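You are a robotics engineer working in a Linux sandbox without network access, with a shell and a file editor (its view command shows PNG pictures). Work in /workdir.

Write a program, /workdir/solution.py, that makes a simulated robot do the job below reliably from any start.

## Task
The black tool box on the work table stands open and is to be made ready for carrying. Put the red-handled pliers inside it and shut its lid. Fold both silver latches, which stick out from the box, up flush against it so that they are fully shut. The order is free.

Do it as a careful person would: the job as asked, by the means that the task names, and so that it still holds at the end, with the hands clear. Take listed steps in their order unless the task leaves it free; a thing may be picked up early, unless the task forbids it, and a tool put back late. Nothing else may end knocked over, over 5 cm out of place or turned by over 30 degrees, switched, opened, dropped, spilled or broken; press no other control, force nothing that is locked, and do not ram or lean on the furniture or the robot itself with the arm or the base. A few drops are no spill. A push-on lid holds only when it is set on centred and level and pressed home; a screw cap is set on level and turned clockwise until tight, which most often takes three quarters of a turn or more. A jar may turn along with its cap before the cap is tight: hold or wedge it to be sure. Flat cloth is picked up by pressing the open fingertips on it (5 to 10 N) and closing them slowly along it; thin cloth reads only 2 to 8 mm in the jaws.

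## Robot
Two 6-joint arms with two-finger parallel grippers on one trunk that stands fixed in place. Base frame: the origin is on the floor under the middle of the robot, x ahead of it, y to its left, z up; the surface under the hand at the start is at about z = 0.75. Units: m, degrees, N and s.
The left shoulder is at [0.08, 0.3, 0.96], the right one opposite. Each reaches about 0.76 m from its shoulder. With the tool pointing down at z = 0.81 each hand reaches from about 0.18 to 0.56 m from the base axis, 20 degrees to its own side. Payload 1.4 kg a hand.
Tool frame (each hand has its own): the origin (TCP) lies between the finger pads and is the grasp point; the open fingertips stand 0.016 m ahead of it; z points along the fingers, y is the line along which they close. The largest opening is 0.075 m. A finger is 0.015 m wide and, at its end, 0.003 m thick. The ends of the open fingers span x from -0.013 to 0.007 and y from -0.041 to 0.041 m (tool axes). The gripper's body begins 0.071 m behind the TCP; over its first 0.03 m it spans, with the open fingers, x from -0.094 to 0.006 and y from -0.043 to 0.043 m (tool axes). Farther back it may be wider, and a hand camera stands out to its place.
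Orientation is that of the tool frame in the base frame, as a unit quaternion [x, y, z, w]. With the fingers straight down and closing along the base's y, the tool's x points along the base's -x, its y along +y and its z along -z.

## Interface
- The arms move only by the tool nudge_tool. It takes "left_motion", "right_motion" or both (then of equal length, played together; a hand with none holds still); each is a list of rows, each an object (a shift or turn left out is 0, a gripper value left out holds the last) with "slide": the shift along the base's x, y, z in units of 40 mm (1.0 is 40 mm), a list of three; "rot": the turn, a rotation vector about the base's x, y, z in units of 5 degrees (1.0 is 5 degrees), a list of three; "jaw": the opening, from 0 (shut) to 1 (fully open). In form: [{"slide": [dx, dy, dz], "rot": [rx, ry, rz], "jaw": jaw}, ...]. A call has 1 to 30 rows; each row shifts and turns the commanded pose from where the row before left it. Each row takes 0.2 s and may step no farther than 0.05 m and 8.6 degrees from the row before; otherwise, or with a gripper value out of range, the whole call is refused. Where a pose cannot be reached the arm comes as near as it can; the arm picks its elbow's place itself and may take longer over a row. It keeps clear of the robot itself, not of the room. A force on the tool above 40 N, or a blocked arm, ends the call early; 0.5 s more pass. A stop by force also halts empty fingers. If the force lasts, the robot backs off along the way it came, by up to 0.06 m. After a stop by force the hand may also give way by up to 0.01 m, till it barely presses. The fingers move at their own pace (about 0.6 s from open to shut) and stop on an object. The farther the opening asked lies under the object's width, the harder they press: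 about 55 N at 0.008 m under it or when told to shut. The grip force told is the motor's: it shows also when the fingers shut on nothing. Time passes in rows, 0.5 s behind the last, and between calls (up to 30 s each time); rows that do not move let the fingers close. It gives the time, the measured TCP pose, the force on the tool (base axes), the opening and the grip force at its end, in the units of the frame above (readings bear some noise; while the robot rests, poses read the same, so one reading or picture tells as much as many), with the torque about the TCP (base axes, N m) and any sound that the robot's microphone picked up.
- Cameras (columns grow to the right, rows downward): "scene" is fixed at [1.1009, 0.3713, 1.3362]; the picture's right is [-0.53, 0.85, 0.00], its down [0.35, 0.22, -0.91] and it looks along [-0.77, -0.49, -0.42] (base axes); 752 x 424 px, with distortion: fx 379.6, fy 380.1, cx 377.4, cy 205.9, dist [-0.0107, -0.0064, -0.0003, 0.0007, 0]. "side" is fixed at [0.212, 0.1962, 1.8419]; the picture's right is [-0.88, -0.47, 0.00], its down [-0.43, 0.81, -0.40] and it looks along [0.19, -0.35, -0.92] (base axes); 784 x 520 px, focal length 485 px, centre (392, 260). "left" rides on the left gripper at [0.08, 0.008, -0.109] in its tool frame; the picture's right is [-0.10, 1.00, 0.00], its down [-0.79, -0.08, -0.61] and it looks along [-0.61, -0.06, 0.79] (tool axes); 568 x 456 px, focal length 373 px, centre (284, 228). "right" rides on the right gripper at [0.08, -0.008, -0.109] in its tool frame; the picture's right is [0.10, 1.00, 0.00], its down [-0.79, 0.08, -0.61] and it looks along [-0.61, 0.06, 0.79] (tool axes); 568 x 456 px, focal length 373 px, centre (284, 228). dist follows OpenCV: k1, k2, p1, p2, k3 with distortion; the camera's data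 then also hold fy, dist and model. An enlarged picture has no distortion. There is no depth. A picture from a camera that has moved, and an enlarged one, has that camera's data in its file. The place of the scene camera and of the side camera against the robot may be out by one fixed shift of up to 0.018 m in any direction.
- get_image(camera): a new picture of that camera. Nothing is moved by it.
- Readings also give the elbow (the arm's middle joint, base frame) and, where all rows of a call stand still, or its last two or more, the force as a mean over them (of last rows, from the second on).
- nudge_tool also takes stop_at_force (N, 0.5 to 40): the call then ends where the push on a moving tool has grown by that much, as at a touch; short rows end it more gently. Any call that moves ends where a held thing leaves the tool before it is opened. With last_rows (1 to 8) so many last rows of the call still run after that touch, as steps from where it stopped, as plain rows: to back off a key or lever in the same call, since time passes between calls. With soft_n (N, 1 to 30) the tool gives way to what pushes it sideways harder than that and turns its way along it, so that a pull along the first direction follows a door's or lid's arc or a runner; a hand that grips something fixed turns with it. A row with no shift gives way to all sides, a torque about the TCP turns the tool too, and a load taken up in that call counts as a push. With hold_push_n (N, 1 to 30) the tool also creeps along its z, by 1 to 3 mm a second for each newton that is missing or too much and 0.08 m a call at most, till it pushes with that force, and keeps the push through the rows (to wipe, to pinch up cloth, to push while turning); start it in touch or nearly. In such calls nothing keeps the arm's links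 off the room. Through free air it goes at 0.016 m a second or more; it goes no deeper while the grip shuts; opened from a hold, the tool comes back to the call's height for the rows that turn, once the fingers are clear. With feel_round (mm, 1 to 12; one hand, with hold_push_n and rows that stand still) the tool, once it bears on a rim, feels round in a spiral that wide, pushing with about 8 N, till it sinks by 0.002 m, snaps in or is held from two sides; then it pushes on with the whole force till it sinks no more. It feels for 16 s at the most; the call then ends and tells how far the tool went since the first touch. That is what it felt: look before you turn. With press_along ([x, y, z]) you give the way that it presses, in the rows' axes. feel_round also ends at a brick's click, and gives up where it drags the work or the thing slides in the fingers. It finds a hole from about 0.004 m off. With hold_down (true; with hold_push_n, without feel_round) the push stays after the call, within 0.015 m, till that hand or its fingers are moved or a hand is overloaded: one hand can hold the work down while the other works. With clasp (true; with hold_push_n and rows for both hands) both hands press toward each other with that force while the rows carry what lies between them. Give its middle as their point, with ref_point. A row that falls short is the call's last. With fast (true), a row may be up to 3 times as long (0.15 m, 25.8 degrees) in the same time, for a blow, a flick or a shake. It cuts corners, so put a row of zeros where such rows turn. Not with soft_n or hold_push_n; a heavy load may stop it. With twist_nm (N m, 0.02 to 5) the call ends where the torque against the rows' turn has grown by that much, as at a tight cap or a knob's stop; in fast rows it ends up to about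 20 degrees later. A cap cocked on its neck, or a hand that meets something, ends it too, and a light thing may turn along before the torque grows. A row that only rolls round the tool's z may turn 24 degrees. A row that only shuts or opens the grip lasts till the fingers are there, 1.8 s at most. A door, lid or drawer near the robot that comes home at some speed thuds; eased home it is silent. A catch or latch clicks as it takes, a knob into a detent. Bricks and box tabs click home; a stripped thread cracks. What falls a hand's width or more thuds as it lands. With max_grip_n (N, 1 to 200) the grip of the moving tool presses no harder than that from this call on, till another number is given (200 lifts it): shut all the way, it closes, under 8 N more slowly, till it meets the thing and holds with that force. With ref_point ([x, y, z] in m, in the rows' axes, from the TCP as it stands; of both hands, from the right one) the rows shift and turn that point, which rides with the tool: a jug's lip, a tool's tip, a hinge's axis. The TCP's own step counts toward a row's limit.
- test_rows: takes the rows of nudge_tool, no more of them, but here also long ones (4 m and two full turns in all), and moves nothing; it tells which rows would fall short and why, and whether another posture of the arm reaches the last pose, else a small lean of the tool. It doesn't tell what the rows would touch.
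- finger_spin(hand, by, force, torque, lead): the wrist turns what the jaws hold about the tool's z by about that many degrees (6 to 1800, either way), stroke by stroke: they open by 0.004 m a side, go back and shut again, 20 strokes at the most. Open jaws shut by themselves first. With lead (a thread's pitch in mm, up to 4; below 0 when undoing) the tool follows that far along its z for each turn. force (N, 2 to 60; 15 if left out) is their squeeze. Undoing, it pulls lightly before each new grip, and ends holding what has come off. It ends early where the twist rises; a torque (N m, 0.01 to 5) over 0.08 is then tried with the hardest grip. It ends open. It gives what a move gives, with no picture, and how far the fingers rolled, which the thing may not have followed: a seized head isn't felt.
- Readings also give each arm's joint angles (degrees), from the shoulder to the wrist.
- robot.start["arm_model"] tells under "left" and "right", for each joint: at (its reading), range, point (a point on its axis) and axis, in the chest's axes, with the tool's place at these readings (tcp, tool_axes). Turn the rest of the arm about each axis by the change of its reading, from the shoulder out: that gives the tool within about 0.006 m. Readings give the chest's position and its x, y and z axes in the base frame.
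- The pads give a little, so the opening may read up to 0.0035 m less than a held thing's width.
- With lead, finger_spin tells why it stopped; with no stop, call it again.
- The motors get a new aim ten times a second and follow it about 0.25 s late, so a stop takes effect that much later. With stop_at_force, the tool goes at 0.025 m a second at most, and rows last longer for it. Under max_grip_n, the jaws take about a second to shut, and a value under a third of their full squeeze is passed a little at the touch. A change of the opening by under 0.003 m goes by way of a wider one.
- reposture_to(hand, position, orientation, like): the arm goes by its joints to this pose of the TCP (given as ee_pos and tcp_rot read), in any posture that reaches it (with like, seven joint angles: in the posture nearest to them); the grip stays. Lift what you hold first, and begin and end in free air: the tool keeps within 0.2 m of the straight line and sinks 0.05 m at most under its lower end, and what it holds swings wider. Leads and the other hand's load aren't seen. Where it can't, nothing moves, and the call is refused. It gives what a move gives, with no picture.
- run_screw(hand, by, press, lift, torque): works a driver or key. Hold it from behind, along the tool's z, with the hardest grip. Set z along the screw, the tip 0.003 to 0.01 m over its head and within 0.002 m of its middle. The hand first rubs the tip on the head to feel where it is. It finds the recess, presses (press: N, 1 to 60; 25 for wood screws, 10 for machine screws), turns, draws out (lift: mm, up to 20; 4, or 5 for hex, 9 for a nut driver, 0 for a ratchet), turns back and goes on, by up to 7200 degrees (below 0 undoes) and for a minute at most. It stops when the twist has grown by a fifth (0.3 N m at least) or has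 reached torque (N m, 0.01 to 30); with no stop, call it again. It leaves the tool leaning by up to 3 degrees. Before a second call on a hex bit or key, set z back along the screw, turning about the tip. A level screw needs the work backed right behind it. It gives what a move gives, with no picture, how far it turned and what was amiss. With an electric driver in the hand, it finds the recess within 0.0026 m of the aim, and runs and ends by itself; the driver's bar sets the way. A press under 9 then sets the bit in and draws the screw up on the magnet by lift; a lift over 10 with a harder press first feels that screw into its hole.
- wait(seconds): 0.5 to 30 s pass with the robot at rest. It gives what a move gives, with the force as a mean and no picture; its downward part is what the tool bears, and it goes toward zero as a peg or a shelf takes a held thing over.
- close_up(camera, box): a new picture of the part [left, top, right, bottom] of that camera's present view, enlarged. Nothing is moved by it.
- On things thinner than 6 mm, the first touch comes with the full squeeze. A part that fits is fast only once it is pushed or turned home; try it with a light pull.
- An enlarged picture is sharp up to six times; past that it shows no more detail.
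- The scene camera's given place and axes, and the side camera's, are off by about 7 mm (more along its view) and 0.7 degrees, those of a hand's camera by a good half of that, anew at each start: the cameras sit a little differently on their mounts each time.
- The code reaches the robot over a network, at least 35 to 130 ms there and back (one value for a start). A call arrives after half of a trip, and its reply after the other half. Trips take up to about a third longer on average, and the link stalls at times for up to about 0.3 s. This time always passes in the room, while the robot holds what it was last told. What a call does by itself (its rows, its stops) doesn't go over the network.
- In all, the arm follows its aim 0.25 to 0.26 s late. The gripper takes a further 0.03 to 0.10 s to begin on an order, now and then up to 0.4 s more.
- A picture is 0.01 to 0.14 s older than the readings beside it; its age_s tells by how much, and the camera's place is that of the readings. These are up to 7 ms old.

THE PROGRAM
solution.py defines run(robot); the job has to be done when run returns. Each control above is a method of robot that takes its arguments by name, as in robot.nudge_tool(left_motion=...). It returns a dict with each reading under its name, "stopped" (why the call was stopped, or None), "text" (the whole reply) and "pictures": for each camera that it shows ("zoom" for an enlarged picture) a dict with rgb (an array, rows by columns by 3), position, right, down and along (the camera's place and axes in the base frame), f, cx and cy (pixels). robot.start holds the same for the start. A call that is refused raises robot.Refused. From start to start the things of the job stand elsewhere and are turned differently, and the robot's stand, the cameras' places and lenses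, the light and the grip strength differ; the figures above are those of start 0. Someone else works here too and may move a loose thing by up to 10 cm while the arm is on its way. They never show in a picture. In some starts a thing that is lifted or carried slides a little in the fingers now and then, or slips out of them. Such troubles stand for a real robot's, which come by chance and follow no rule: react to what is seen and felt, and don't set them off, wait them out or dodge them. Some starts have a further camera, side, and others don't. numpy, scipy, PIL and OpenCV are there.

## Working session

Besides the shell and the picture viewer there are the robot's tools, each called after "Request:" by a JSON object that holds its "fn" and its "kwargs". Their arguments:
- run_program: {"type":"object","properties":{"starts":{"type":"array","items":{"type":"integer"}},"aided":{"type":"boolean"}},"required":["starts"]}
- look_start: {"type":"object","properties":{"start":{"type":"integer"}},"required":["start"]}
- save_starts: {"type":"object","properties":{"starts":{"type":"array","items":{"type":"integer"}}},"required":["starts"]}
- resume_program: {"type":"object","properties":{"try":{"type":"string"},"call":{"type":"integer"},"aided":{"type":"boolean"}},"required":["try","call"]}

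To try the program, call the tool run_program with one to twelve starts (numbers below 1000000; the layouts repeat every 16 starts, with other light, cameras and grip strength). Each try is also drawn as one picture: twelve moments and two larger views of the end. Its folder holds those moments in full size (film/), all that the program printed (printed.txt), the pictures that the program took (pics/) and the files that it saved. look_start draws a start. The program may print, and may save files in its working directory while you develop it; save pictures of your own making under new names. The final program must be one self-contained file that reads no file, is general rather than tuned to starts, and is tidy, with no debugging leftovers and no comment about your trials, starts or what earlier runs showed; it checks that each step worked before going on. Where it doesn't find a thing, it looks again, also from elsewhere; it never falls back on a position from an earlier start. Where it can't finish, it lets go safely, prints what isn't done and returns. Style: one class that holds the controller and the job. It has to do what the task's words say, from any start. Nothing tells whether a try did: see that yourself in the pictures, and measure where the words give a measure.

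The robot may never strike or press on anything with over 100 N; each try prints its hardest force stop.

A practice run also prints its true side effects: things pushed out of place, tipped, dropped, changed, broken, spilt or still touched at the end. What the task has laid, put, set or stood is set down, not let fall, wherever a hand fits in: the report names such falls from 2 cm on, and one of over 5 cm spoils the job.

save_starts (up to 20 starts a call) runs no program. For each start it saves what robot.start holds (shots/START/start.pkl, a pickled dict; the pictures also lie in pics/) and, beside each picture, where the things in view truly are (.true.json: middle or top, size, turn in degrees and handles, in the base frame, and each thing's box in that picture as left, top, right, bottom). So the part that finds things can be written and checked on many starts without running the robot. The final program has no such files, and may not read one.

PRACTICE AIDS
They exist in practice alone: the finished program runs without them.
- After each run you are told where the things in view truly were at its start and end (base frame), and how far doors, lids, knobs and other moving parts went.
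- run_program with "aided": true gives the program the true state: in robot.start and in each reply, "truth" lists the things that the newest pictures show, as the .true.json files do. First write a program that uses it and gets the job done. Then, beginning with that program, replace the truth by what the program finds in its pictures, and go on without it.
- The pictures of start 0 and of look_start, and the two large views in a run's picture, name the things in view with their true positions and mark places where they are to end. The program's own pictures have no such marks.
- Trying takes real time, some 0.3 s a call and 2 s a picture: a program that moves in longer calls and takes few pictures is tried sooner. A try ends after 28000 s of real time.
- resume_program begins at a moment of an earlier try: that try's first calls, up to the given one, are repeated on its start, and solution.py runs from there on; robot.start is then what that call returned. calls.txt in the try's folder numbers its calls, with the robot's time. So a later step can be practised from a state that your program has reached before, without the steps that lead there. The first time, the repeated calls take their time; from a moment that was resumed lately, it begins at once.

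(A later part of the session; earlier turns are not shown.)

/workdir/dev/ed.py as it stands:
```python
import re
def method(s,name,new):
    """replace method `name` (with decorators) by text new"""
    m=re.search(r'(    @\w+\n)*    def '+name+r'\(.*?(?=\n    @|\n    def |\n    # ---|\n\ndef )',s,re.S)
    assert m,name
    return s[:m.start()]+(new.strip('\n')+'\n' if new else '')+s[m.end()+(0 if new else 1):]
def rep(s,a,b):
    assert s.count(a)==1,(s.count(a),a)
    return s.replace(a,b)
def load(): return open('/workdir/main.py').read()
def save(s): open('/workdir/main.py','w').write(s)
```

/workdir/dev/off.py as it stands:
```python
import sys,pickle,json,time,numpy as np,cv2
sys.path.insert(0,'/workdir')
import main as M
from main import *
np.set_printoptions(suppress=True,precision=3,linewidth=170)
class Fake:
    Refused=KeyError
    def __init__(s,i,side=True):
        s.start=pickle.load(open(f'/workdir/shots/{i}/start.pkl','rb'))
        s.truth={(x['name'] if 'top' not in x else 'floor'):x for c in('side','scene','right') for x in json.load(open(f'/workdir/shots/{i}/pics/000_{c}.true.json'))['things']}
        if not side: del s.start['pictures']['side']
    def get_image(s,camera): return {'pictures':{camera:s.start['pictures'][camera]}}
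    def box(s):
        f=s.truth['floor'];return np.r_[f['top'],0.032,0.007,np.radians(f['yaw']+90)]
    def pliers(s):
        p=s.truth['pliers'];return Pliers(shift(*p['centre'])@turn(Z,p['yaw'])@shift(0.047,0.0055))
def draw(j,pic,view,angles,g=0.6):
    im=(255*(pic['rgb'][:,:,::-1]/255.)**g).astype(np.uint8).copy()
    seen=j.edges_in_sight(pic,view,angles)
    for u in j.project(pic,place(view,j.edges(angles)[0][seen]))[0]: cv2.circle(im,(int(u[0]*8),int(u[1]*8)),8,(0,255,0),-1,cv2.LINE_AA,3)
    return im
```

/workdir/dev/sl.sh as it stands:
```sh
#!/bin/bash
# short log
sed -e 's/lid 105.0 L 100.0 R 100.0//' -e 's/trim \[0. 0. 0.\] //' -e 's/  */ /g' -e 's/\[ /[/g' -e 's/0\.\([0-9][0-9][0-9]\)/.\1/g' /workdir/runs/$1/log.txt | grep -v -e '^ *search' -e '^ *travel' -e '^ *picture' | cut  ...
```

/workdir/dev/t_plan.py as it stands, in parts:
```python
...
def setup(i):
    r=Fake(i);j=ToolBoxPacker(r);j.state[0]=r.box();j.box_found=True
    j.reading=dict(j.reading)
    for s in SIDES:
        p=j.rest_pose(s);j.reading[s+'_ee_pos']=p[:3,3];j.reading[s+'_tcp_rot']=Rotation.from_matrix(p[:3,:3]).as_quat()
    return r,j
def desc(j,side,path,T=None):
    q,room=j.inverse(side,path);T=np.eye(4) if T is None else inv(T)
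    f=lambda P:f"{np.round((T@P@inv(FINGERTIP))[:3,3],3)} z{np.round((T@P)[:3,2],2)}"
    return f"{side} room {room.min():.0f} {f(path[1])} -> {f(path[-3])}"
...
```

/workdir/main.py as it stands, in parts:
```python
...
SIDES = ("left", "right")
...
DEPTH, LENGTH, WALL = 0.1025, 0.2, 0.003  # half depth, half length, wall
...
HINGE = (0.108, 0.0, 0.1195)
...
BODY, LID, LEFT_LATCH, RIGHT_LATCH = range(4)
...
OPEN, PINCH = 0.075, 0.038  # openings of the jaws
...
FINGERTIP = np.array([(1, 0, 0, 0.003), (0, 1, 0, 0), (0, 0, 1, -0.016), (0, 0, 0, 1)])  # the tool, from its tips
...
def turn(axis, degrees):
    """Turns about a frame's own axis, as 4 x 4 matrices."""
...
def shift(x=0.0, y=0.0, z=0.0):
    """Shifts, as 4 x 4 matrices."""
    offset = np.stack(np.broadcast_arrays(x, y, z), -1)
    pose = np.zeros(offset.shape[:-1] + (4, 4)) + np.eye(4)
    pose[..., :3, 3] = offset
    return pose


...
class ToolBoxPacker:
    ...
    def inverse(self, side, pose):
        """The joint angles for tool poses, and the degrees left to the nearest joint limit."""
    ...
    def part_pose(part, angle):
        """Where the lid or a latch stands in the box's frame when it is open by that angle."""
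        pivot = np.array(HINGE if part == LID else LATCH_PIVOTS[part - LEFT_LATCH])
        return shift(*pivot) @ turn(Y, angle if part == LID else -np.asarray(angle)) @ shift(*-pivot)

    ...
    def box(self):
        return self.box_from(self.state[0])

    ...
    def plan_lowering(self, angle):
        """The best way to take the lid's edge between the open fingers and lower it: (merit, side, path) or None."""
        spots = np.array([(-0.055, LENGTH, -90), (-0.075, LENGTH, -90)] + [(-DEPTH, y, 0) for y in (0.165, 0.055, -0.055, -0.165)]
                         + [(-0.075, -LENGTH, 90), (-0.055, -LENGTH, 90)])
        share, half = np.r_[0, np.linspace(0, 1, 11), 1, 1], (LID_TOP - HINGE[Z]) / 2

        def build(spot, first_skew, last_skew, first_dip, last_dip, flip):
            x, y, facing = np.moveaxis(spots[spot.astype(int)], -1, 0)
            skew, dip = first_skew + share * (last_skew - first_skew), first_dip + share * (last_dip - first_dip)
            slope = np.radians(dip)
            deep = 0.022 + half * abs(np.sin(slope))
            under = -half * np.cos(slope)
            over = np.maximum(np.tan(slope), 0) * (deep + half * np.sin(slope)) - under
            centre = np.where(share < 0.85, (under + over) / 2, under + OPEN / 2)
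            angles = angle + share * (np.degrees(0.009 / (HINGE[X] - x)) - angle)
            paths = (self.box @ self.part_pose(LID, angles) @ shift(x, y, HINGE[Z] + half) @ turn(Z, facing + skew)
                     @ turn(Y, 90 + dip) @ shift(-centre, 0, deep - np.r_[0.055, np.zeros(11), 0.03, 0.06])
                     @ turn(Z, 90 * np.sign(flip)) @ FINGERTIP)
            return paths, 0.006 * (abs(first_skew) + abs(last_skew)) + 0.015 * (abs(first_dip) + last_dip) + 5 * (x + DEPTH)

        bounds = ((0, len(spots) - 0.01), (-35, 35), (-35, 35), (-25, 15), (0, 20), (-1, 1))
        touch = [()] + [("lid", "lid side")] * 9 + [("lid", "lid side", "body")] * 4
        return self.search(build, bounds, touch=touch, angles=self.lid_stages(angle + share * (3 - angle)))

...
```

```bash
cd /workdir; dev/sl.sh 013_start105 190 | sed -e 's/| box.*pl/| pl/' | head -64; grep -n -e picture runs/013_start105/log.txt | head -12
```

```text
l t1.4 n4 tip [.341 .301 .195] err [0. 1. -4.] [0. 0.5 0.1] F [-0.2, -0.5, -1.7] w .0751 | pl [.394, -.191, .758] -128.0 tilt 1
 l t3.9 n9 tip [.285 .458 .236] err [-1. -1. 0.] [-0.2 0.5 -0.2] F [3.3, 1.6, 2.0] w .0751 | pl [.394, -.191, .758] -128.0 tilt 1
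r t5.3 n4 tip [.338 -.297 .194] err [-1. -0. -4.] [-0. 0.8 0. ] F [-0.6, -0.5, -2.3] w .0751 | pl [.394, -.191, .758] -128.0 tilt 1
 r t7.8 n9 tip [.288 -.458 .234] err [1. 1. -1.] [0.2 0.5 -0.1] F [5.0, -2.4, 3.0] w .0751 | pl [.394, -.191, .758] -128.0 tilt 1
find_box []
 observe scene True q 0.85 n [1657. 1793. 74. 72.] ang [0. 105. 95.1 95.3] box [0.61 .065 .771] [0.8 -0. -45.1] 
stow_pliers []
 find_pliers []
 spot scene score 0.78 shown 1.00 at [0.39 -.196 .774] -128.1 spread 0 raised .000
 inspect_pliers ['right']
 r t15.7 n12 tip [0.01 -.347 0.16 ] err [-1. 0. 0.] [0.5 -0. 0.2] F [-6.7, -2.0, -2.3] w .0751 | pl [.394, -.191, .758] -128.0 tilt 1
 observe right False None box [0.61 .065 .771] [0.8 -0. -45.1] [0. 0. 0. 0. 0. 0.]
 spot right score 0.84 shown 1.00 at [.388 -.188 .774] -126.1 spread 0 raised .000
 pick_up []
 sight_box ['right']
 r t45.0 n24 tip [.057 -.262 0.2 ] err [1. -2. -1.] [-0.3 0.7 -0.7] F [3.4, 0.9, 0.0] w .0751 | pl [.394, -.191, .758] -128.0 tilt 1
 observe right False q 0.86 n [1468. 1042. 0. 43.] ang [0. 105. 100. 100.] box [.627 .065 .761] [1.4 -0.1 -44.8] [0. -0.8 -0.9 0.2 1.3 0.7]
 inspect_pliers ['right']
 r t48.2 n6 tip [0.03 -.436 .154] err [3. 1. 3.] [0.3 -0.5 0.2] F [4.9, 1.8, 1.7] w .0751 | pl [.394, -.191, .758] -128.0 tilt 1
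 observe right False q 0.85 n [528. 24. 0. 23.] ang [0. 105. 100. 97.7] box [.621 .064 .762] [1.2 0.1 -44.8] [0.1 -1.1 -1.1 0.6 1.3 0.9]
 spot right score 0.89 shown 1.00 at [.408 -.194 .763] -128.4 spread 1 raised .000
 seize ['right']
 r t52.8 n6 tip [.032 -0.33 .134] err [-3. -3. -0.] [-0.6 0.3 0.1] F [-5.6, -1.4, -0.5] w .0751 | pl [.394, -.191, .758] -128.0 tilt 1
 r t54.2 n4 tip [.034 -0.33 .059] err [3. -2. 5.] [-0.3 -0.5 -0.1] F [-1.0, 0.6, 1.9] w .0751 | pl [.394, -.191, .758] -128.0 tilt 1
 spot right score 0.89 shown 0.88 at [.412 -.187 .763] -128.4 spread 1 raised .000
 settle ['right']
 r t56.2 n1 tip [.032 -0.33 .054] err [3. -2. 4.] [-0.3 -0.6 -0.2] trim [-2. 2. -4.] F [3.6, -0.5, 0.4] w .0751 | pl [.394, -.191, .758] -128.0 tilt 1
 r t57.6 n4 tip [.031 -.319 .039] err [12. 7. 26.] [1. -3.1 0.5] trim [-2. 2. -4.] F [-9.1, 0.3, 19.8] w .0742 | pl [.394, -.191, .758] -128.0 tilt 1
 touch_down ['right']
 r t58.5 n1 tip [.031 -.318 .038] err [13. 7. 29.] [1. -3.4 0.6] trim [-2. 2. -4.] F [-12.2, 0.5, 22.8] w .0739 | pl [.394, -.191, .758] -128.0 tilt 1
 r t59.3 n1 tip [0.03 -.317 .037] err [13. 8. 32.] [1.2 -3.6 0.6] trim [-2. 2. -4.] F [-13.5, 1.7, 24.9] w .0737 | pl [.394, -.191, .758] -128.0 tilt 1
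 r t60.4 n1 tip [.027 -.317 .036] err [11. 11. 35.] [1.4 -3.2 0.8] F [-0.5, 0.4, 1.0] w .0751 stopped in row 1 (right hand): the force on the tool passed its limit at 40 N (the readings are 
 !! right hand: stopped in row 1 (right hand): the force on the tool passed its limit at 40 N (the readings are from after the stop); the commanded pose is now the measured one
 !! right hand: stopped in row 1 (right hand): the force on the tool passed its limit at 40 N (the readings are from after the stop); the commanded pose is now the measured one
 !! right hand: stopped in row 1 (right hand): the force on the tool passed its limit at 40 N (the readings are from after the stop); the commanded pose is now the measured one
 !! right hand: stopped in row 1 (right hand): the force on the tool passed its limit at 40 N (the readings are from after the stop); the commanded pose is now the measured one
draw_back []
 back_off ['left']
 back_off ['right']
 r t61.9 n4 tip [.032 -.334 .067] err [5. 1. -3.] [-0.4 -0.6 -0.4] F [3.5, 0.9, -1.6] w .0751 | pl [.394, -.191, .758] -128.0 tilt 1
 r t63.3 n4 tip [.032 -.334 0.1 ] err [-1. -0. -6.] [-0.1 0.3 0.2] F [-0.6, 0.4, -3.2] w .0751 | pl [.394, -.191, .758] -128.0 tilt 1
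 r t64.8 n4 tip [.032 -.333 .134] err [0. 0. -6.] [-0.1 0.2 -0. ] F [0.3, 0.6, -2.1] w .0751 | pl [.394, -.191, .758] -128.0 tilt 1
 r t70.2 n24 tip [.133 -0.6 .242] err [3. 0. -4.] [0.1 0.5 0.8] F [-3.1, 0.7, -1.8] w .0751 | pl [.394, -.191, .758] -128.0 tilt 1
find_box []
 angle lid 105.0 [303, 196, 127, 60, -7, -62, -90, -99, -93, -103, -157, -151, -209, -201, -184, -134, -34, 86, -2, -78, 105, 270, 386, 292, 191, 154, 327, 552, 360, 212, 213, 258, 509, 472,
 observe scene False q 0.84 n [1658. 1803. 74. 72.] ang [0. 105. 95.6 96.9] box [.621 .063 .762] [1.1 0. -44.9] 
stow_pliers []
 find_pliers []
 inspect_pliers ['right']
 r t79.2 n30 tip [.031 -.348 .178] err [2. -0. 3.] [1.2 -0.5 -0.3] F [-2.0, -2.5, 0.9] w .0751 | pl [.394, -.191, .758] -128.0 tilt 1
 observe right False None box [.621 .063 .762] [1.1 0. -44.9] [0.2 -1.1 -1.1 0.6 1.4 0.8]
 spot right score 0.96 shown 1.00 at [.407 -.196 .763] -127.4 spread 1 raised .000
 pick_up []
 sight_box ['right']
 r t87.0 n18 tip [.051 -.265 .226] err [1. -1. -4.] [-0.9 0.2 0.2] F [0.8, 0.7, -1.7] w .0751 | pl [.394, -.191, .758] -128.0 tilt 1
 observe right False q 0.79 n [1406. 1065. 12. 51.] ang [0. 105. 100. 100.] box [.622 .065 .763] [1.2 -0. -44.9] [0.2 -0.8 -1. 0.6 1.1 0.6]
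 inspect_pliers ['right']
 r t91.0 n9 tip [0.05 -.388 .151] err [3. -1. -2.] [0.5 -0.6 -0.1] F [5.8, 1.5, 0.3] w .0751 | pl [.394, -.191, .758] -128.0 tilt 1
 observe right False None box [.622 .065 .763] [1.2 -0. -44.9] [0.2 -0.8 -1. 0.6 1.1 0.6]
 spot right score 0.92 shown 1.00 at [.403 -.195 .764] -128.3 spread 0 raised .000
 seize ['right']
 r t96.0 n6 tip [.032 -.334 .138] err [4. -1. 4.] [-0.5 -1.2 0.5] F [-0.1, 0.1, 2.6] w .0751 | pl [.394, -.191, .758] -128.0 tilt 1
 r t97.4 n4 tip [.032 -.336 .058] err [4. -1. 4.] [-0.4 -1.1 0.3] F [-2.8, 0.5, 2.7] w .0751 | pl [.394, -.191, .758] -128.0 tilt 1
 spot right score 0.91 shown 0.87 at [.408 -.192 .764] -128.2 spread 0 raised .000
8:  picture #0 scene
12:    picture #1 scene
17:      picture #2 right
36:      picture #3 right
41:      picture #4 right
49:      picture #5 right
71:  picture #6 scene
79:      picture #7 right
87:      picture #8 right
92:      picture #9 right
100:      picture #10 right
129:  picture #11 scene
```

```bash
cd /workdir; dev/sl.sh 013_start102 230 | awk '/set_down/{c++} c>=1' | grep -v -e '^ *angle' | sed -e 's/ L 100.0 R 100.0//' -e 's/pl \[.*//' | awk '/^shut_lid/{c++} c>=1 && c<=4' | head -70
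```

```text
shut_lid []
 aim_at_box ['left']
 sight_box ['left']
 l t147.8 n15 tip [-.051 0.02 .169] err [1. 3. -3.] [0.1 0.8 0.6] F [9.8, -0.3, 0.0] w .075 | box [0.59, .137, 0.82] 
 observe left False q 0.87 n [1064. 848. 0. 0.] ang [0. 105. 100. 100.] box [.614 .146 .755] [2.5 -0.8 0.8] [1.2 -0.5 1. -4.2 0.8 -1.4]
 l t151.3 n9 tip [.121 .195 .282] err [-4. -3. 1.] [0.1 0.4 -0.2] F [-8.6, -0.2, -2.0] w .038 | box [0.59, .137, 0.82] 
 settle ['left']
 l t152.0 n1 tip [.126 .198 .282] err [-3. -3. 2.] [0. 0.2 -0.2] trim [3. 3. -1.] F [-12.4, -1.5, -1.7] w .038 | box [0.59, .137, 0.82] 
 l t153.6 n5 tip [.178 0.2 .276] err [-0. -1. 9.] [0.1 -0.7 -0.1] trim [3. 3. -1.] F [-6.8, 0.0, -0.1] w .038 | box [0.59, .137, 0.82] 
 l t155.2 n4 tip [.178 .203 .274] err [0. 1. 7.] [0. -0.9 0.5] trim [3. 3. -1.] F [-6.9, 0.7, 0.2] w .004 | box [0.59, .137, 0.82] 
 l t159.9 n20 tip [.048 .211 .281] err [11. 7. 35.] [-0.5 -7.3 2.6] trim [3. 3. -1.] F [10.6, -0.6, -1.7] w .004 | lid 71.3 box [.577, .138, .819] 
 l t161.4 n4 tip [0.04 .202 .249] err [2. 0. 5.] [-0.5 -1. 0.2] trim [3. 3. -1.] F [3.1, -1.3, -0.1] w .038 | box [.579, .136, 0.82] 
 l t163.0 n5 tip [-.011 0.2 .241] err [1. -1. -4.] [-0.5 0.8 -0.1] trim [3. 3. -1.] F [4.6, -0.2, 0.0] w .038 | box [.579, .136, 0.82] 
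 back_off ['left']
 find_box []
 observe scene False q 0.81 n [1340. 1312. 14. 0.] ang [0. 104.9 95.4 100. ] box [.603 .144 .755] [2.5 -0.8 3.2] 
 check_part ['left', 1]
 sight_box ['left']
 l t170.8 n24 tip [-.178 0.13 .341] err [1. -1. -4.] [-0.1 0.8 0. ] F [-2.1, 3.6, -4.9] w .038 | box [.579, .136, 0.82] 
 observe left False q 0.83 n [1355. 1464. 181. 135.] ang [0. 105. 100. 100.] box [.603 .144 .755] [2.4 -0.8 3.1] [1. -0.4 1.2 -4.5 1.2 -1.4]
shut_lid []
 aim_at_box ['left']
 sight_box ['left']
 l t179.0 n9 tip [-.051 .212 .265] err [-0. 2. 5.] [0.5 -0.2 -0.2] F [3.3, -1.2, 3.1] w .038 | box [.579, .136, 0.82] 
 observe left False q 0.83 n [630. 1604. 0. 0.] ang [0. 105. 100. 100.] box [.602 .144 .754] [2.3 -0.6 3.1] [1.1 -1. 1.6 -4.4 1.7 -1.3]
 l t181.9 n6 tip [.122 0.2 .279] err [-3. 1. -1.] [0.1 0.8 -0.2] F [-10.9, -0.2, -2.8] w .038 | box [.579, .136, 0.82] 
 settle ['left']
 l t182.7 n1 tip [.125 .199 .283] err [-3. 2. 2.] [0.2 0.3 -0.2] trim [2. -1. 1.] F [-6.3, -0.3, -1.5] w .038 | box [.579, .136, 0.82] 
 l t183.4 n1 tip [.126 .198 .283] err [-2. 1. 4.] [0.2 0.2 -0.1] trim [2. -1. -1.] F [-3.9, -0.2, -0.7] w .038 | box [.579, .136, 0.82] 
 l t184.2 n1 tip [.126 .198 .285] err [-1. 1. 7.] [0.3 -0.1 -0.1] trim [2. -1. -3.] F [-1.1, 0.1, 2.0] w .038 | box [.579, .136, 0.82] 
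 l t184.9 n1 tip [.127 .198 .283] err [-0. 1. 9.] [0.3 -0.4 -0.1] trim [2. -1. -6.] F [-0.4, -0.2, 1.1] w .038 | box [.579, .136, 0.82] 
 l t186.5 n5 tip [.174 .198 .266] err [-2. 1. 5.] [0.3 -0.3 -0.1] trim [2. -1. -6.] F [-10.4, -0.7, -2.8] w .038 | box [.579, .136, 0.82] 
 l t188.5 n4 tip [.175 .198 .267] err [-1. 1. 6.] [0. -0.4 -0. ] trim [2. -1. -6.] F [-6.8, 0.1, -0.1] w .004 | box [.579, .136, 0.82] 
 l t193.2 n20 tip [.045 .204 .273] err [10. 6. 33.] [-0.1 -6.8 1.8] trim [2. -1. -6.] F [11.0, -1.5, -0.9] w .004 | lid 68.5 box [.566, .134, .819] 
 l t194.9 n4 tip [.039 .198 .244] err [2. 1. 5.] [-0.2 -0.9 0.1] trim [2. -1. -6.] F [2.2, -0.7, -0.8] w .038 | lid 61.5 box [.568, .134, .818] 
 l t196.5 n5 tip [-.015 .196 .228] err [-2. -0. -12.] [-0.3 2.3 -0.1] trim [2. -1. -6.] F [5.0, 0.1, -2.8] w .038 | lid 47.9 box [.568, .134, .818] 
 back_off ['left']
 find_box []
 observe scene False q 0.83 n [904. 940. 17. 0.] ang [0. 48. 92.2 100. ] box [.591 .146 .754] [2.3 -0.6 5.3] 
 check_part ['left', 1]
 sight_box ['left']
 l t205.2 n29 tip [-.256 .032 .301] err [1. 1. -0.] [-0.6 0.3 -0.2] F [-1.3, 5.7, -4.8] w .038 ['heard: thud'] | lid -0.0 box [.555, .092, .813] 
 observe left False None box [.591 .146 .754] [2.3 -0.6 5.3] [1.1 -1.1 1.6 -4.3 1.7 -1.3]
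 find_box []
 observe scene False None box [.591 .146 .754] [2.3 -0.6 5.3] 
 observe scene True None box [.591 .146 .754] [2.3 -0.6 5.3] 
 l t212.0 n9 tip [-.281 .054 0.35 ] err [1. -1. -3.] [0.2 0.5 0.1] F [0.5, -1.5, -1.1] w .038 | lid -0.0 box [.555, .092, .813] 
 observe left True None box [.591 .146 .754] [2.3 -0.6 5.3] [1.1 -1.1 1.6 -4.3 1.7 -1.3]
 l t217.7 n15 tip [-.271 .348 .236] err [-0. -1. 5.] [0.4 -0.8 0.3] F [-0.2, -0.5, 1.4] w .038 | lid -0.0 box [.555, .092, .813] 
 r t220.9 n15 tip [-.287 -.312 .356] err [29. -41. -11.] [0.5 3.9 -10.4] F [-2.2, -1.5, -4.3] w .0678 ['right hand out of reach, approached as far as the arm can: row 13 (row 13: joint 4 at its end (1 is at the shoulder); short by
 !! right hand: a pose is out of reach
 !! right hand: a pose is out of reach
 !! right hand: a pose is out of reach
 !! right hand: a pose is out of reach
 !! right hand: a pose is out of reach
draw_back []
 back_off ['left']
 back_off ['right']
 r t223.9 n12 tip [-.357 -.564 .271] err [-2. 1. 2.] [-0.1 -0.1 -0.2] F [0.3, 1.2, -0.4] w .0678 | lid -0.0 box [.555, .092, .813] 
find_box []
 observe scene False q 0.84 n [927. 986. 24. 0.] ang [0. 0.1 99.9 100. ] box [.574 .116 .752] [2.2 -0.3 12.9] 
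shut_lid []
fold_latch [3]
 aim_at_box ['left']
 sight_box ['left']
 l t236.2 n30 tip [-.186 -.087 .202] err [38. 41. 31.] [-4.4 3.1 6.2] F [-1.2, 2.1, 1.3] w .038 | lid -0.0 box [.555, .092, .813] 
 l t237.3 n3 tip [-.232 -0.12 .176] err [-0. 1. 2.] [-0.7 0.5 -0.1] F [-0.3, -4.6, 0.3] w .038 | lid -0.0 box [.555, .092, .813] 
 observe left False q 0.68 n [416. 466. 0. 171.] ang [0. 0. 100. 96.9] box [0.57 .111 .749] [2. 0.1 13.2] [1.6 -0.4 3. -3.8 1.6 -1. ]
 l t239.8 n3 tip [-.202 -.106 .164] err [-3. 3. 4.] [-0.1 -0.2 0.1] F [-1.3, 9.2, 0.5] w 0.0 | lid -0.0 box [.555, .092, .813] 
 l t241.6 n6 tip [-.192 -.111 .058] err [-2. -1. 8.] [-0.7 -0.4 0. ] F [-1.1, 4.2, 3.4] w 0.0 | lid -0.0 box [.555, .092, .813] 
```

```bash
cd /workdir/dev; python rp.py 13:105 3b 2 4 5 9 10 3; cp ../v/a.jpg ../v/b.jpg; grep -n -e picture ../runs/013_start102/log.txt | tail -32 | head -20; cat ../runs/013_start102/calls.txt | sed -n 75,100p | cut -c1-200
```

```text
8:  picture #0 scene
12:    picture #1 scene
17:      picture #2 right
30:      picture #3 right
35:      picture #4 right
44:      picture #5 right
60:      picture #6 right
68:      picture #7 scene
74:    picture #8 right
85:  picture #9 scene
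91:      picture #10 scene
96:    picture #11 right
129:      picture #12 left
134:      picture #13 left
144:      picture #14 left
157:    picture #15 scene
164:      picture #16 left
166:    picture #17 scene
175:      picture #18 left
191:    picture #19 scene
75 163.0 s nudge_tool
76 163.1 s get_image
77 170.8 s nudge_tool
78 170.8 s get_image
79 172.0 s get_image
80 179.0 s nudge_tool
81 179.1 s get_image
82 181.9 s nudge_tool
83 182.7 s nudge_tool
84 183.4 s nudge_tool
85 184.2 s nudge_tool
86 184.9 s nudge_tool
87 186.5 s nudge_tool
88 188.5 s nudge_tool
89 193.2 s nudge_tool
90 194.9 s nudge_tool
91 196.5 s nudge_tool
92 196.5 s get_image
93 205.2 s nudge_tool
94 205.3 s get_image
95 206.5 s get_image
96 212.0 s nudge_tool
97 212.0 s get_image
98 217.7 s nudge_tool
99 220.9 s nudge_tool
100 223.9 s nudge_tool
```

View /workdir/v/b.jpg

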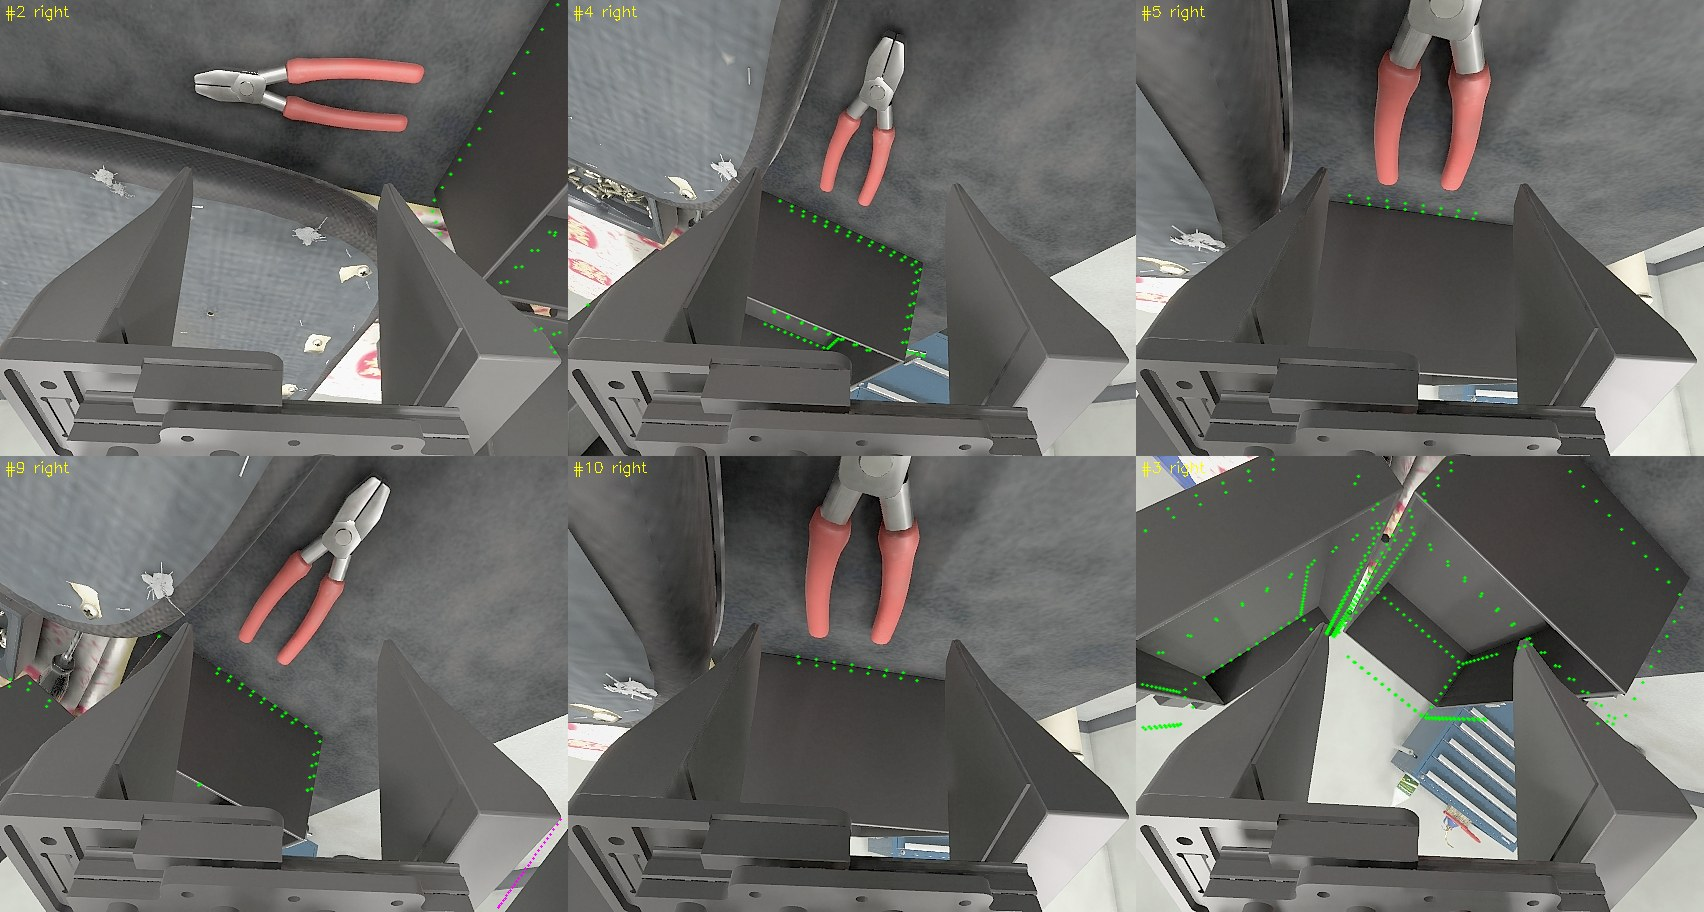

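View /workdir/runs/013_start102/film.png

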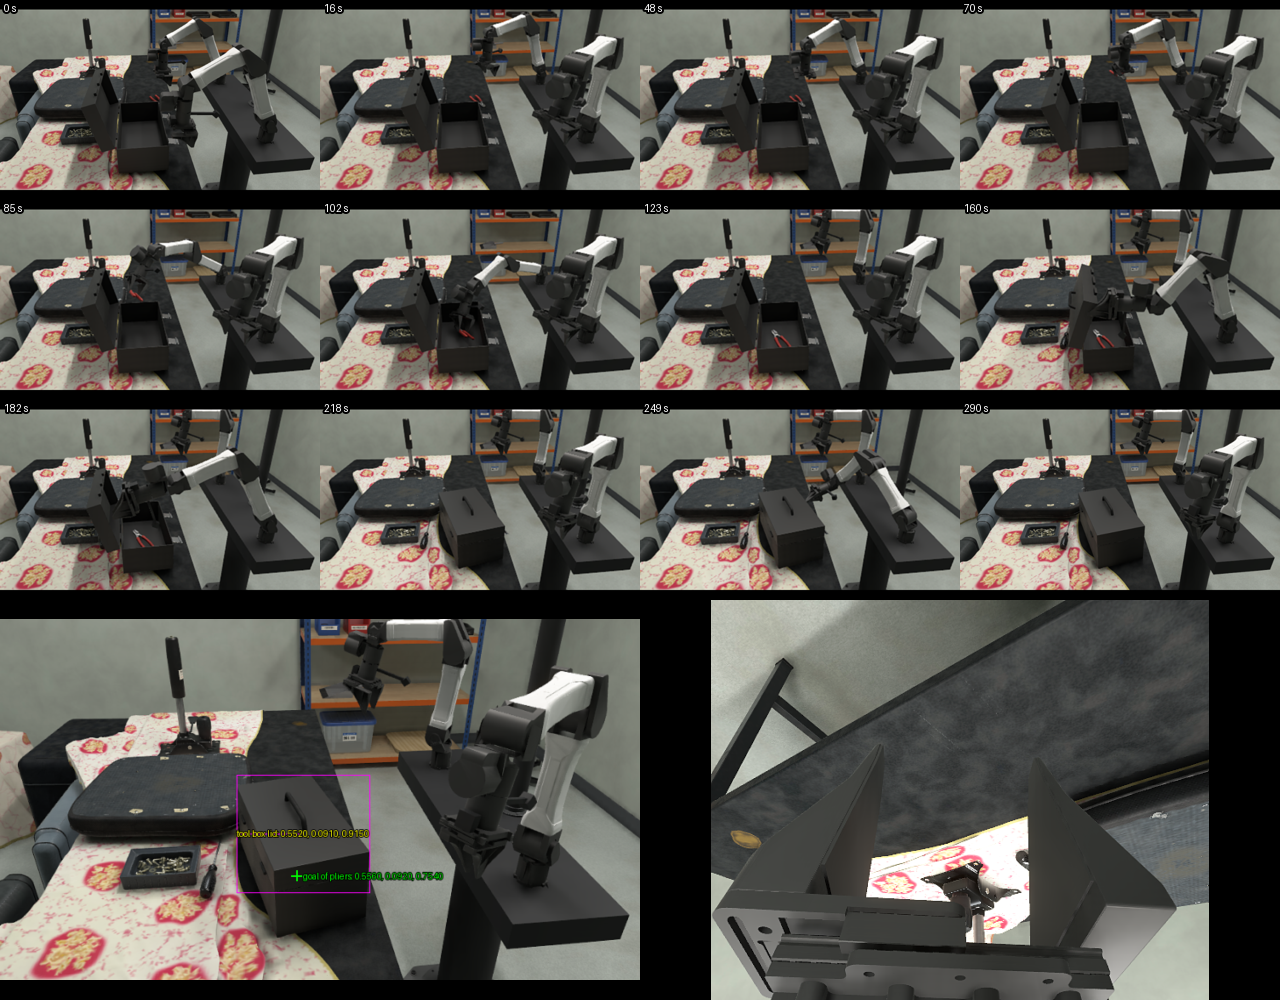

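```bash
cd /workdir; dev/sl.sh 011_start6 230 | awk '/^shut_lid/{c++} c>=1 && c<=2' | grep -e '^ *[lr] t' -e shut_lid | sed -e 's/ L 100.0 R 100.0//' -e 's/pl \[.*//' | tail -24; for r in 002_start1 003_start1 004_start1 007_start1 008_start0; do echo $r; ls runs/$r; grep -i -h 'lid' runs/$r/printed.txt runs/$r/log.txt 2>/dev/null | cut -c1-170 | grep -v 'lid 105' | head -24; done
```

```text
shut_lid []
 l t161.2 n12 tip [-.091 -.027 0.22 ] err [-1. -0. -5.] [0.5 1.1 0.6] F [6.9, -1.5, 1.6] w .075 | box [0.59, .137, 0.82] 
 l t165.4 n12 tip [0.12 .197 .284] err [-6. -1. -1.] [0. 1. 0.] F [-6.9, -0.6, -1.0] w .0381 | box [0.59, .137, 0.82] 
 l t166.2 n1 tip [.128 .198 .288] err [-3. -2. 2.] [0.3 0.1 0.2] trim [5. 1. 1.] F [-13.3, 0.5, -3.2] w .0381 | box [0.59, .137, 0.82] 
 l t166.9 n1 tip [.128 0.2 .288] err [-2. -1. 5.] [0.3 0. 0.4] trim [4. 2. -2.] F [-0.4, 0.7, 0.5] w .0381 | box [0.59, .137, 0.82] 
 l t167.7 n1 tip [.127 .199 .284] err [-2. -0. 4.] [0.3 0.3 0.4] trim [3. 1. -4.] F [2.1, -0.2, 2.0] w .0381 | box [0.59, .137, 0.82] 
 l t169.3 n5 tip [.175 0.2 .271] err [-3. 0. 6.] [0.2 -0.2 0.3] trim [3. 1. -4.] F [-3.6, -0.7, 0.8] w .0381 | box [0.59, .137, 0.82] 
 l t171.0 n4 tip [.175 .198 .271] err [-3. -1. 5.] [-0.1 -0.2 0.3] trim [3. 1. -4.] F [-0.9, -0.2, 1.8] w .0039 | box [0.59, .137, 0.82] 
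 l t174.6 n15 tip [.072 .206 .273] err [2. 5. 4.] [-1.1 -1.1 2.5] trim [3. 1. -4.] F [10.3, -0.8, -3.3] w .0039 | lid 73.9 box [.579, .138, .819] 
 l t176.2 n4 tip [.069 .199 .265] err [-1. -0. -4.] [-0.6 0.1 0.2] trim [3. 1. -4.] F [3.9, -0.8, -1.9] w .0378 | box [.581, .137, 0.82] 
 l t177.7 n5 tip [0.02 .199 .252] err [0. -0. -7.] [-0.5 1.2 0.4] trim [3. 1. -4.] F [6.0, 0.3, -2.7] w .0378 | box [.581, .137, 0.82] 
 l t179.1 n4 tip [-.008 .199 .278] err [0. -1. -2.] [-0.1 0.2 0.2] F [5.0, 0.3, -2.4] w .0378 | box [.581, .137, 0.82] 
 l t186.3 n30 tip [-.189 -.075 .271] err [-3. 1. -0.] [-0.2 0.6 0. ] F [-4.5, 6.1, -4.9] w .0378 | box [.581, .137, 0.82] 
shut_lid []
 l t195.8 n9 tip [-.052 0.05 .279] err [-0. 1. -5.] [0.4 1. 0.4] F [6.1, -2.7, 3.1] w .0378 | box [.581, .137, 0.82] 
002_start1
calls.txt
film
film.png
pics
printed.txt
solution.py
{'stopped': None, 'text': 'left hand would fall short: row 1 (row 1: joint 4 at its end (1 is at the shoulder); short by 0.401 m and 0.0 degrees; no clear posture reaches
{'stopped': None, 'text': 'left hand would fall short: row 1 (row 1: joint 4 at its end (1 is at the shoulder); short by 0.041 m and 0.0 degrees; no clear posture reaches
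003_start1
calls.txt
err.pkl
film
film.png
log.pkl
pics
printed.txt
solution.py
004_start1
calls.txt
film
film.png
log.pkl
pics
printed.txt
solution.py
       [('tool box lid', 105.0), ('left catch', 100.0), ('right catch', 100.0), ('tool box', [0.585, 0.033, 0.82])]
       [('tool box lid', 105.0), ('left catch', 100.0), ('right catch', 100.0), ('tool box', [0.585, 0.033, 0.82])]
       [('tool box lid', 100.4), ('left catch', 100.0), ('right catch', 100.0), ('tool box', [0.585, 0.035, 0.819])]
       [('tool box lid', 90.6), ('left catch', 100.0), ('right catch', 100.0), ('tool box', [0.585, 0.035, 0.819])]
       [('tool box lid', 79.3), ('left catch', 100.0), ('right catch', 100.0), ('tool box', [0.585, 0.035, 0.819])]
       [('tool box lid', 69.0), ('left catch', 100.0), ('right catch', 100.0), ('tool box', [0.585, 0.035, 0.819])]
       [('tool box lid', 59.2), ('left catch', 100.0), ('right catch', 100.0), ('tool box', [0.585, 0.035, 0.819])]
       [('tool box lid', 47.7), ('left catch', 100.0), ('right catch', 100.0), ('tool box', [0.585, 0.035, 0.819])]
       [('tool box lid', 22.7), ('left catch', 100.0), ('right catch', 100.0), ('tool box', [0.585, 0.035, 0.819])]
       [('tool box lid', 10.8), ('left catch', 100.0), ('right catch', 100.0), ('tool box', [0.585, 0.035, 0.819])]
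       [('tool box lid', 9.9), ('left catch', 100.0), ('right catch', 100.0), ('tool box', [0.585, 0.035, 0.819])]
       [('tool box lid', 9.8), ('left catch', 100.0), ('right catch', 100.0), ('tool box', [0.585, 0.035, 0.819])]
       [('tool box lid', -0.0), ('left catch', 100.0), ('right catch', 100.0), ('tool box', [0.585, 0.035, 0.819])]
       [('tool box lid', -0.0), ('left catch', 100.0), ('right catch', 100.0), ('tool box', [0.585, 0.034, 0.819])]
       [('tool box lid', -0.0), ('left catch', 96.9), ('right catch', 100.0), ('tool box', [0.585, 0.034, 0.819])]
       [('tool box lid', -0.0), ('left catch', 87.4), ('right catch', 100.0), ('tool box', [0.585, 0.034, 0.819])]
       [('tool box lid', -0.0), ('left catch', 62.7), ('right catch', 100.0), ('tool box', [0.585, 0.034, 0.819])]
       [('tool box lid', -0.0), ('left catch', 44.2), ('right catch', 100.0), ('tool box', [0.585, 0.034, 0.819])]
       [('tool box lid', -0.0), ('left catch', 34.9), ('right catch', 100.0), ('tool box', [0.585, 0.034, 0.819])]
       [('tool box lid', -0.0), ('left catch', 29.6), ('right catch', 100.0), ('tool box', [0.585, 0.034, 0.819])]
       [('tool box lid', -0.0), ('left catch', 19.9), ('right catch', 100.0), ('tool box', [0.585, 0.034, 0.819])]
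       [('tool box lid', -0.0), ('left catch', 0.1), ('right catch', 100.0), ('tool box', [0.585, 0.034, 0.819])]
       [('tool box lid', -0.0), ('left catch', -0.0), ('right catch', 100.0), ('tool box', [0.585, 0.034, 0.819])]
       [('tool box lid', -0.0), ('left catch', -0.0), ('right catch', 100.0), ('tool box', [0.586, 0.034, 0.819])]
007_start1
calls.txt
film
film.png
log.txt
pics
printed.txt
shots.pkl
solution.py
008_start0
calls.txt
film
film.png
log.txt
pics
printed.txt
shots.pkl
solution.py
    done = self.achieve(self.stow_pliers) and self.achieve(self.shut_lid)
```

```bash
cd /workdir/dev; cat t_plan.py; cat off.py | head -60
```

```text
from off import *
def setup(i):
    r=Fake(i);j=ToolBoxPacker(r);j.state[0]=r.box();j.box_found=True
    j.reading=dict(j.reading)
    for s in SIDES:
        p=j.rest_pose(s);j.reading[s+'_ee_pos']=p[:3,3];j.reading[s+'_tcp_rot']=Rotation.from_matrix(p[:3,:3]).as_quat()
    return r,j
def desc(j,side,path,T=None):
    q,room=j.inverse(side,path);T=np.eye(4) if T is None else inv(T)
    f=lambda P:f"{np.round((T@P@inv(FINGERTIP))[:3,3],3)} z{np.round((T@P)[:3,2],2)}"
    return f"{side} room {room.min():.0f} {f(path[1])} -> {f(path[-3])}"
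def gap(j,side,path,jaw,touch,load=None): return 'gap %.3f'%j.clearance(side,j.inverse(side,path)[0],jaw,j.solids(),touch,load).min()
if __name__=='__main__':
  for i in map(int,sys.argv[2:]):
    r,j=setup(i);print('start',i,r.box()[[0,1,5]])
    if 'p' in sys.argv[1]:
        t=time.time();j.pliers=r.pliers();P=j.pliers.pose
        pl=j.plan_grasp(['right']);ease=j.ease
        print('  ease',np.array(ease['right']),f'{time.time()-t:.1f}s',P[:2,3],np.degrees(np.arctan2(P[1,0],P[0,0])).round())
        try:
            m,side,path,_=pl;print('  grasp',round(m,2),desc(j,side,path[[0,0,-1,-1,-1]],P),gap(j,side,path,OPEN,('table',)))
            load=Pliers(inv(path[-1])@P)
            p=j.plan_setting_down(side,load);print('  place',round(p[0],2),desc(j,side,p[2][[0,0,-1,-1,-1]],j.box),np.degrees(j.inverse(side,p[2][-1])[0]).round(),'fall',round(load.moved(inv(j.box)@p[2][-1]).middle[2]-0.009,3),gap(j,side,p[2],HELD+.012,('table','floor'),load))
        except (RuntimeError,TypeError) as e: print('  ',e)
    if 'l' in sys.argv[1]:
        for a in(105,68,58,50):
            t=time.time();p=j.plan_lowering(a);print('  lower',a,p and (round(p[0],2),desc(j,p[1],p[2],j.box)),f'{time.time()-t:.1f}s')
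        p=j.plan_drawing(105);print('  draw',p and (round(p[0],2),desc(j,p[1],p[2],j.box)))
    if 'c' in sys.argv[1]:
        j.angles[LID]=0
        for part in(3,2):
            try: s,p=j.plan_folding(part);print('  latch',part,desc(j,s,p[[0,1,1,1]],j.box))
            except RuntimeError as e: print('  ',e)
import sys,pickle,json,time,numpy as np,cv2
sys.path.insert(0,'/workdir')
import main as M
from main import *
np.set_printoptions(suppress=True,precision=3,linewidth=170)
class Fake:
    Refused=KeyError
    def __init__(s,i,side=True):
        s.start=pickle.load(open(f'/workdir/shots/{i}/start.pkl','rb'))
        s.truth={(x['name'] if 'top' not in x else 'floor'):x for c in('side','scene','right') for x in json.load(open(f'/workdir/shots/{i}/pics/000_{c}.true.json'))['things']}
        if not side: del s.start['pictures']['side']
    def get_image(s,camera): return {'pictures':{camera:s.start['pictures'][camera]}}
    def box(s):
        f=s.truth['floor'];return np.r_[f['top'],0.032,0.007,np.radians(f['yaw']+90)]
    def pliers(s):
        p=s.truth['pliers'];return Pliers(shift(*p['centre'])@turn(Z,p['yaw'])@shift(0.047,0.0055))
def draw(j,pic,view,angles,g=0.6):
    im=(255*(pic['rgb'][:,:,::-1]/255.)**g).astype(np.uint8).copy()
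    seen=j.edges_in_sight(pic,view,angles)
    for u in j.project(pic,place(view,j.edges(angles)[0][seen]))[0]: cv2.circle(im,(int(u[0]*8),int(u[1]*8)),8,(0,255,0),-1,cv2.LINE_AA,3)
    return im
```

```bash
cd /workdir/dev; cp ../main.py main_v12.py; cat > e12.py <<'EOF'
from ed import *
s=load()
s=rep(s,'''            skew, dip = first_skew + share * (last_skew - first_skew), first_dip + share * (last_dip - first_dip)
            slope = np.radians(dip)
            deep = 0.022 + half * abs(np.sin(slope))
''','''            skew, dip = first_skew + share * (last_skew - first_skew), last_dip + (1 - share) ** 1.5 * (first_dip - last_dip)
            slope = np.radians(dip)
            deep = 0.022 + half * abs(np.sin(slope)) + 0.008 * np.maximum(-np.tan(slope), 0)
''')
s=rep(s,'''np.where(share < 0.85, (under + over) / 2, under + OPEN / 2)''','''np.where(share < 0.85, np.minimum((under + over) / 2, over + 0.011 - OPEN / 2), under + OPEN / 2)''')
s=rep(s,'''(-35, 35), (-35, 35), (-25, 15), (0, 20), (-1, 1))''','''(-35, 35), (-35, 35), (-50, 15), (0, 20), (-1, 1))''')
save(s)
EOF
python e12.py; cat > t8.py <<'EOF'
from t_plan import *
for i in map(int,sys.argv[1:]):
    r,j=setup(i)
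    for dx in ((0,0.02,0.04) if i==6 else (0,)):
        j.state[0]=r.box();j.state[0,0]+=dx
        for rep in range(2):
            t=time.time();p=j.plan_lowering(105)
            print(i,dx,p and (round(p[0],2),desc(j,p[1],p[2],j.box),np.degrees(j.inverse(p[1],p[2][1])[0]).round()),f'{time.time()-t:.1f}s')
EOF
export OMP_NUM_THREADS=1 OPENBLAS_NUM_THREADS=1; python t8.py 6 0 1 2 4 7 15
```

```text
6 0 None 0.5s
6 0 None 0.4s
6 0.02 None 0.4s
6 0.02 None 0.4s
6 0.04 None 0.4s
6 0.04 None 0.5s
0 0 (np.float64(1.86), 'right room 14 [ 0.182 -0.178  0.289] z[-0.  1.  0.] -> [-0.054 -0.173  0.156] z[ 0.52  0.77 -0.36]', array([-19.,  26., 109., -49., -64.,  19.])) 2.5s
0 0 (np.float64(1.86), 'right room 14 [ 0.182 -0.178  0.289] z[-0.  1.  0.] -> [-0.054 -0.173  0.156] z[ 0.52  0.77 -0.36]', array([-19.,  26., 109., -49., -64.,  19.])) 2.6s
1 0 (np.float64(2.05), 'right room 14 [ 0.182 -0.178  0.289] z[0.01 1.   0.02] -> [-0.06  -0.175  0.161] z[ 0.44  0.88 -0.18]', array([ -9.,  23., 114., -51., -54.,  19.])) 2.9s
1 0 (np.float64(2.06), 'right room 14 [ 0.182 -0.178  0.289] z[-0.  1.  0.] -> [-0.061 -0.175  0.161] z[ 0.42  0.89 -0.19]', array([ -9.,  22., 113., -49., -54.,  18.])) 2.9s
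2 0 (np.float64(2.17), 'right room 14 [ 0.182 -0.178  0.289] z[-0.  1. -0.] -> [-0.073 -0.17   0.16 ] z[-0.01  0.98 -0.22]', array([ -4.,  28., 104., -45., -49.,  17.])) 3.0s
2 0 (np.float64(2.17), 'right room 14 [ 0.182 -0.178  0.289] z[-0.    1.   -0.01] -> [-0.073 -0.17   0.16 ] z[-0.01  0.98 -0.22]', array([ -4.,  28., 104., -44., -49.,  17.])) 3.0s
4 0 (np.float64(2.17), 'right room 16 [ 0.182 -0.178  0.289] z[-0.  1. -0.] -> [-0.073 -0.17   0.16 ] z[-0.01  0.98 -0.22]', array([ -8.,  36.,  92., -41., -53.,  18.])) 3.0s
4 0 (np.float64(2.18), 'right room 15 [ 0.182 -0.178  0.289] z[ 0.  1. -0.] -> [-0.073 -0.171  0.161] z[-0.    0.98 -0.21]', array([ -8.,  36.,  92., -41., -53.,  18.])) 3.1s
7 0 (np.float64(2.08), 'right room 14 [ 0.182 -0.178  0.289] z[0.   1.   0.01] -> [-0.063 -0.174  0.161] z[ 0.36  0.91 -0.18]', array([ -5.,  15., 124., -53., -50.,  18.])) 3.0s
7 0 (np.float64(2.09), 'right room 14 [ 0.182 -0.178  0.289] z[0. 1. 0.] -> [-0.063 -0.174  0.161] z[ 0.33  0.92 -0.19]', array([ -5.,  15., 124., -52., -49.,  18.])) 3.0s
15 0 (np.float64(2.05), 'right room 14 [ 0.182 -0.178  0.289] z[-0.01  1.   -0.02] -> [-0.081 -0.171  0.16 ] z[-0.27  0.94 -0.22]', array([-13.,  30., 100., -42., -59.,  17.])) 2.9s
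15 0 (np.float64(2.05), 'right room 14 [ 0.182 -0.178  0.287] z[-0.02  1.   -0.08] -> [-0.082 -0.173  0.161] z[-0.32  0.93 -0.18]', array([-13.,  29.,  98., -31., -59.,  11.])) 3.0s
```

```bash
cd /workdir/dev; cat > t9.py <<'EOF'
from t_plan import *
r,j=setup(6);print({s:np.degrees(j.joint_range[s]).round() for s in SIDES},j.shoulder)
half=0.0275
for side,y,facing in(('left',LENGTH,-90),('right',-LENGTH,90)):
  for x in(-0.075,-0.04):
    for dip in(-30,-40,-50,-60):
      for skew in(-30,0,30):
       for flip in(-1,1):
        sl=np.radians(dip);deep=0.022+half*abs(np.sin(sl))+0.008*-np.tan(sl);c=half*np.cos(sl)+0.011-OPEN/2
        P=j.box@j.part_pose(LID,105)@shift(x,y,HINGE[Z]+half)@turn(Z,facing+skew)@turn(Y,90+dip)@shift(-c,0,deep)@turn(Z,90*flip)@FINGERTIP
        q,room=j.inverse(side,P)
        if room>-14.5 and abs(np.degrees(q[5]))<125 and (room>-13.9 or (skew==0 and x==-0.075)):print(side,x,dip,skew,flip,np.degrees(q).round(),round(float(room)),P[:3,3].round(3))
EOF
python t9.py
```

```text
{'left': array([[-173.,  -88.,    2.,  -88.,  -88., -118.],
       [ 148.,  118.,  175.,   88.,   88.,  118.]]), 'right': array([[-148.,  -88.,    2.,  -88.,  -88., -118.],
       [ 173.,  118.,  175.,   88.,   88.,  118.]])} {'left': array([0.06, 0.3 , 0.96]), 'right': array([ 0.06, -0.3 ,  0.96])}
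left -0.075 -30 0 1 [13. 72. 14. 34. 71. 16.] -14 [0.784 0.307 1.048]
left -0.075 -40 0 1 [11. 71. 14. 28. 60. 10.] -14 [0.789 0.303 1.046]
left -0.075 -50 0 1 [ 9. 71. 14. 25. 48.  6.] -14 [0.796 0.3   1.044]
left -0.075 -60 0 1 [ 7. 71. 14. 23. 36.  5.] -14 [0.805 0.297 1.042]
right -0.075 -30 0 -1 [  9.  75.  14.  11. -51.   7.] -14 [ 0.784 -0.048  1.037]
right -0.075 -40 0 -1 [ 11.  74.  14.  13. -39.   6.] -14 [ 0.789 -0.043  1.035]
right -0.075 -50 0 -1 [ 14.  74.  14.  14. -27.   6.] -14 [ 0.796 -0.04   1.033]
right -0.075 -60 0 -1 [ 16.  73.  14.  16. -15.   6.] -14 [ 0.804 -0.037  1.031]
```

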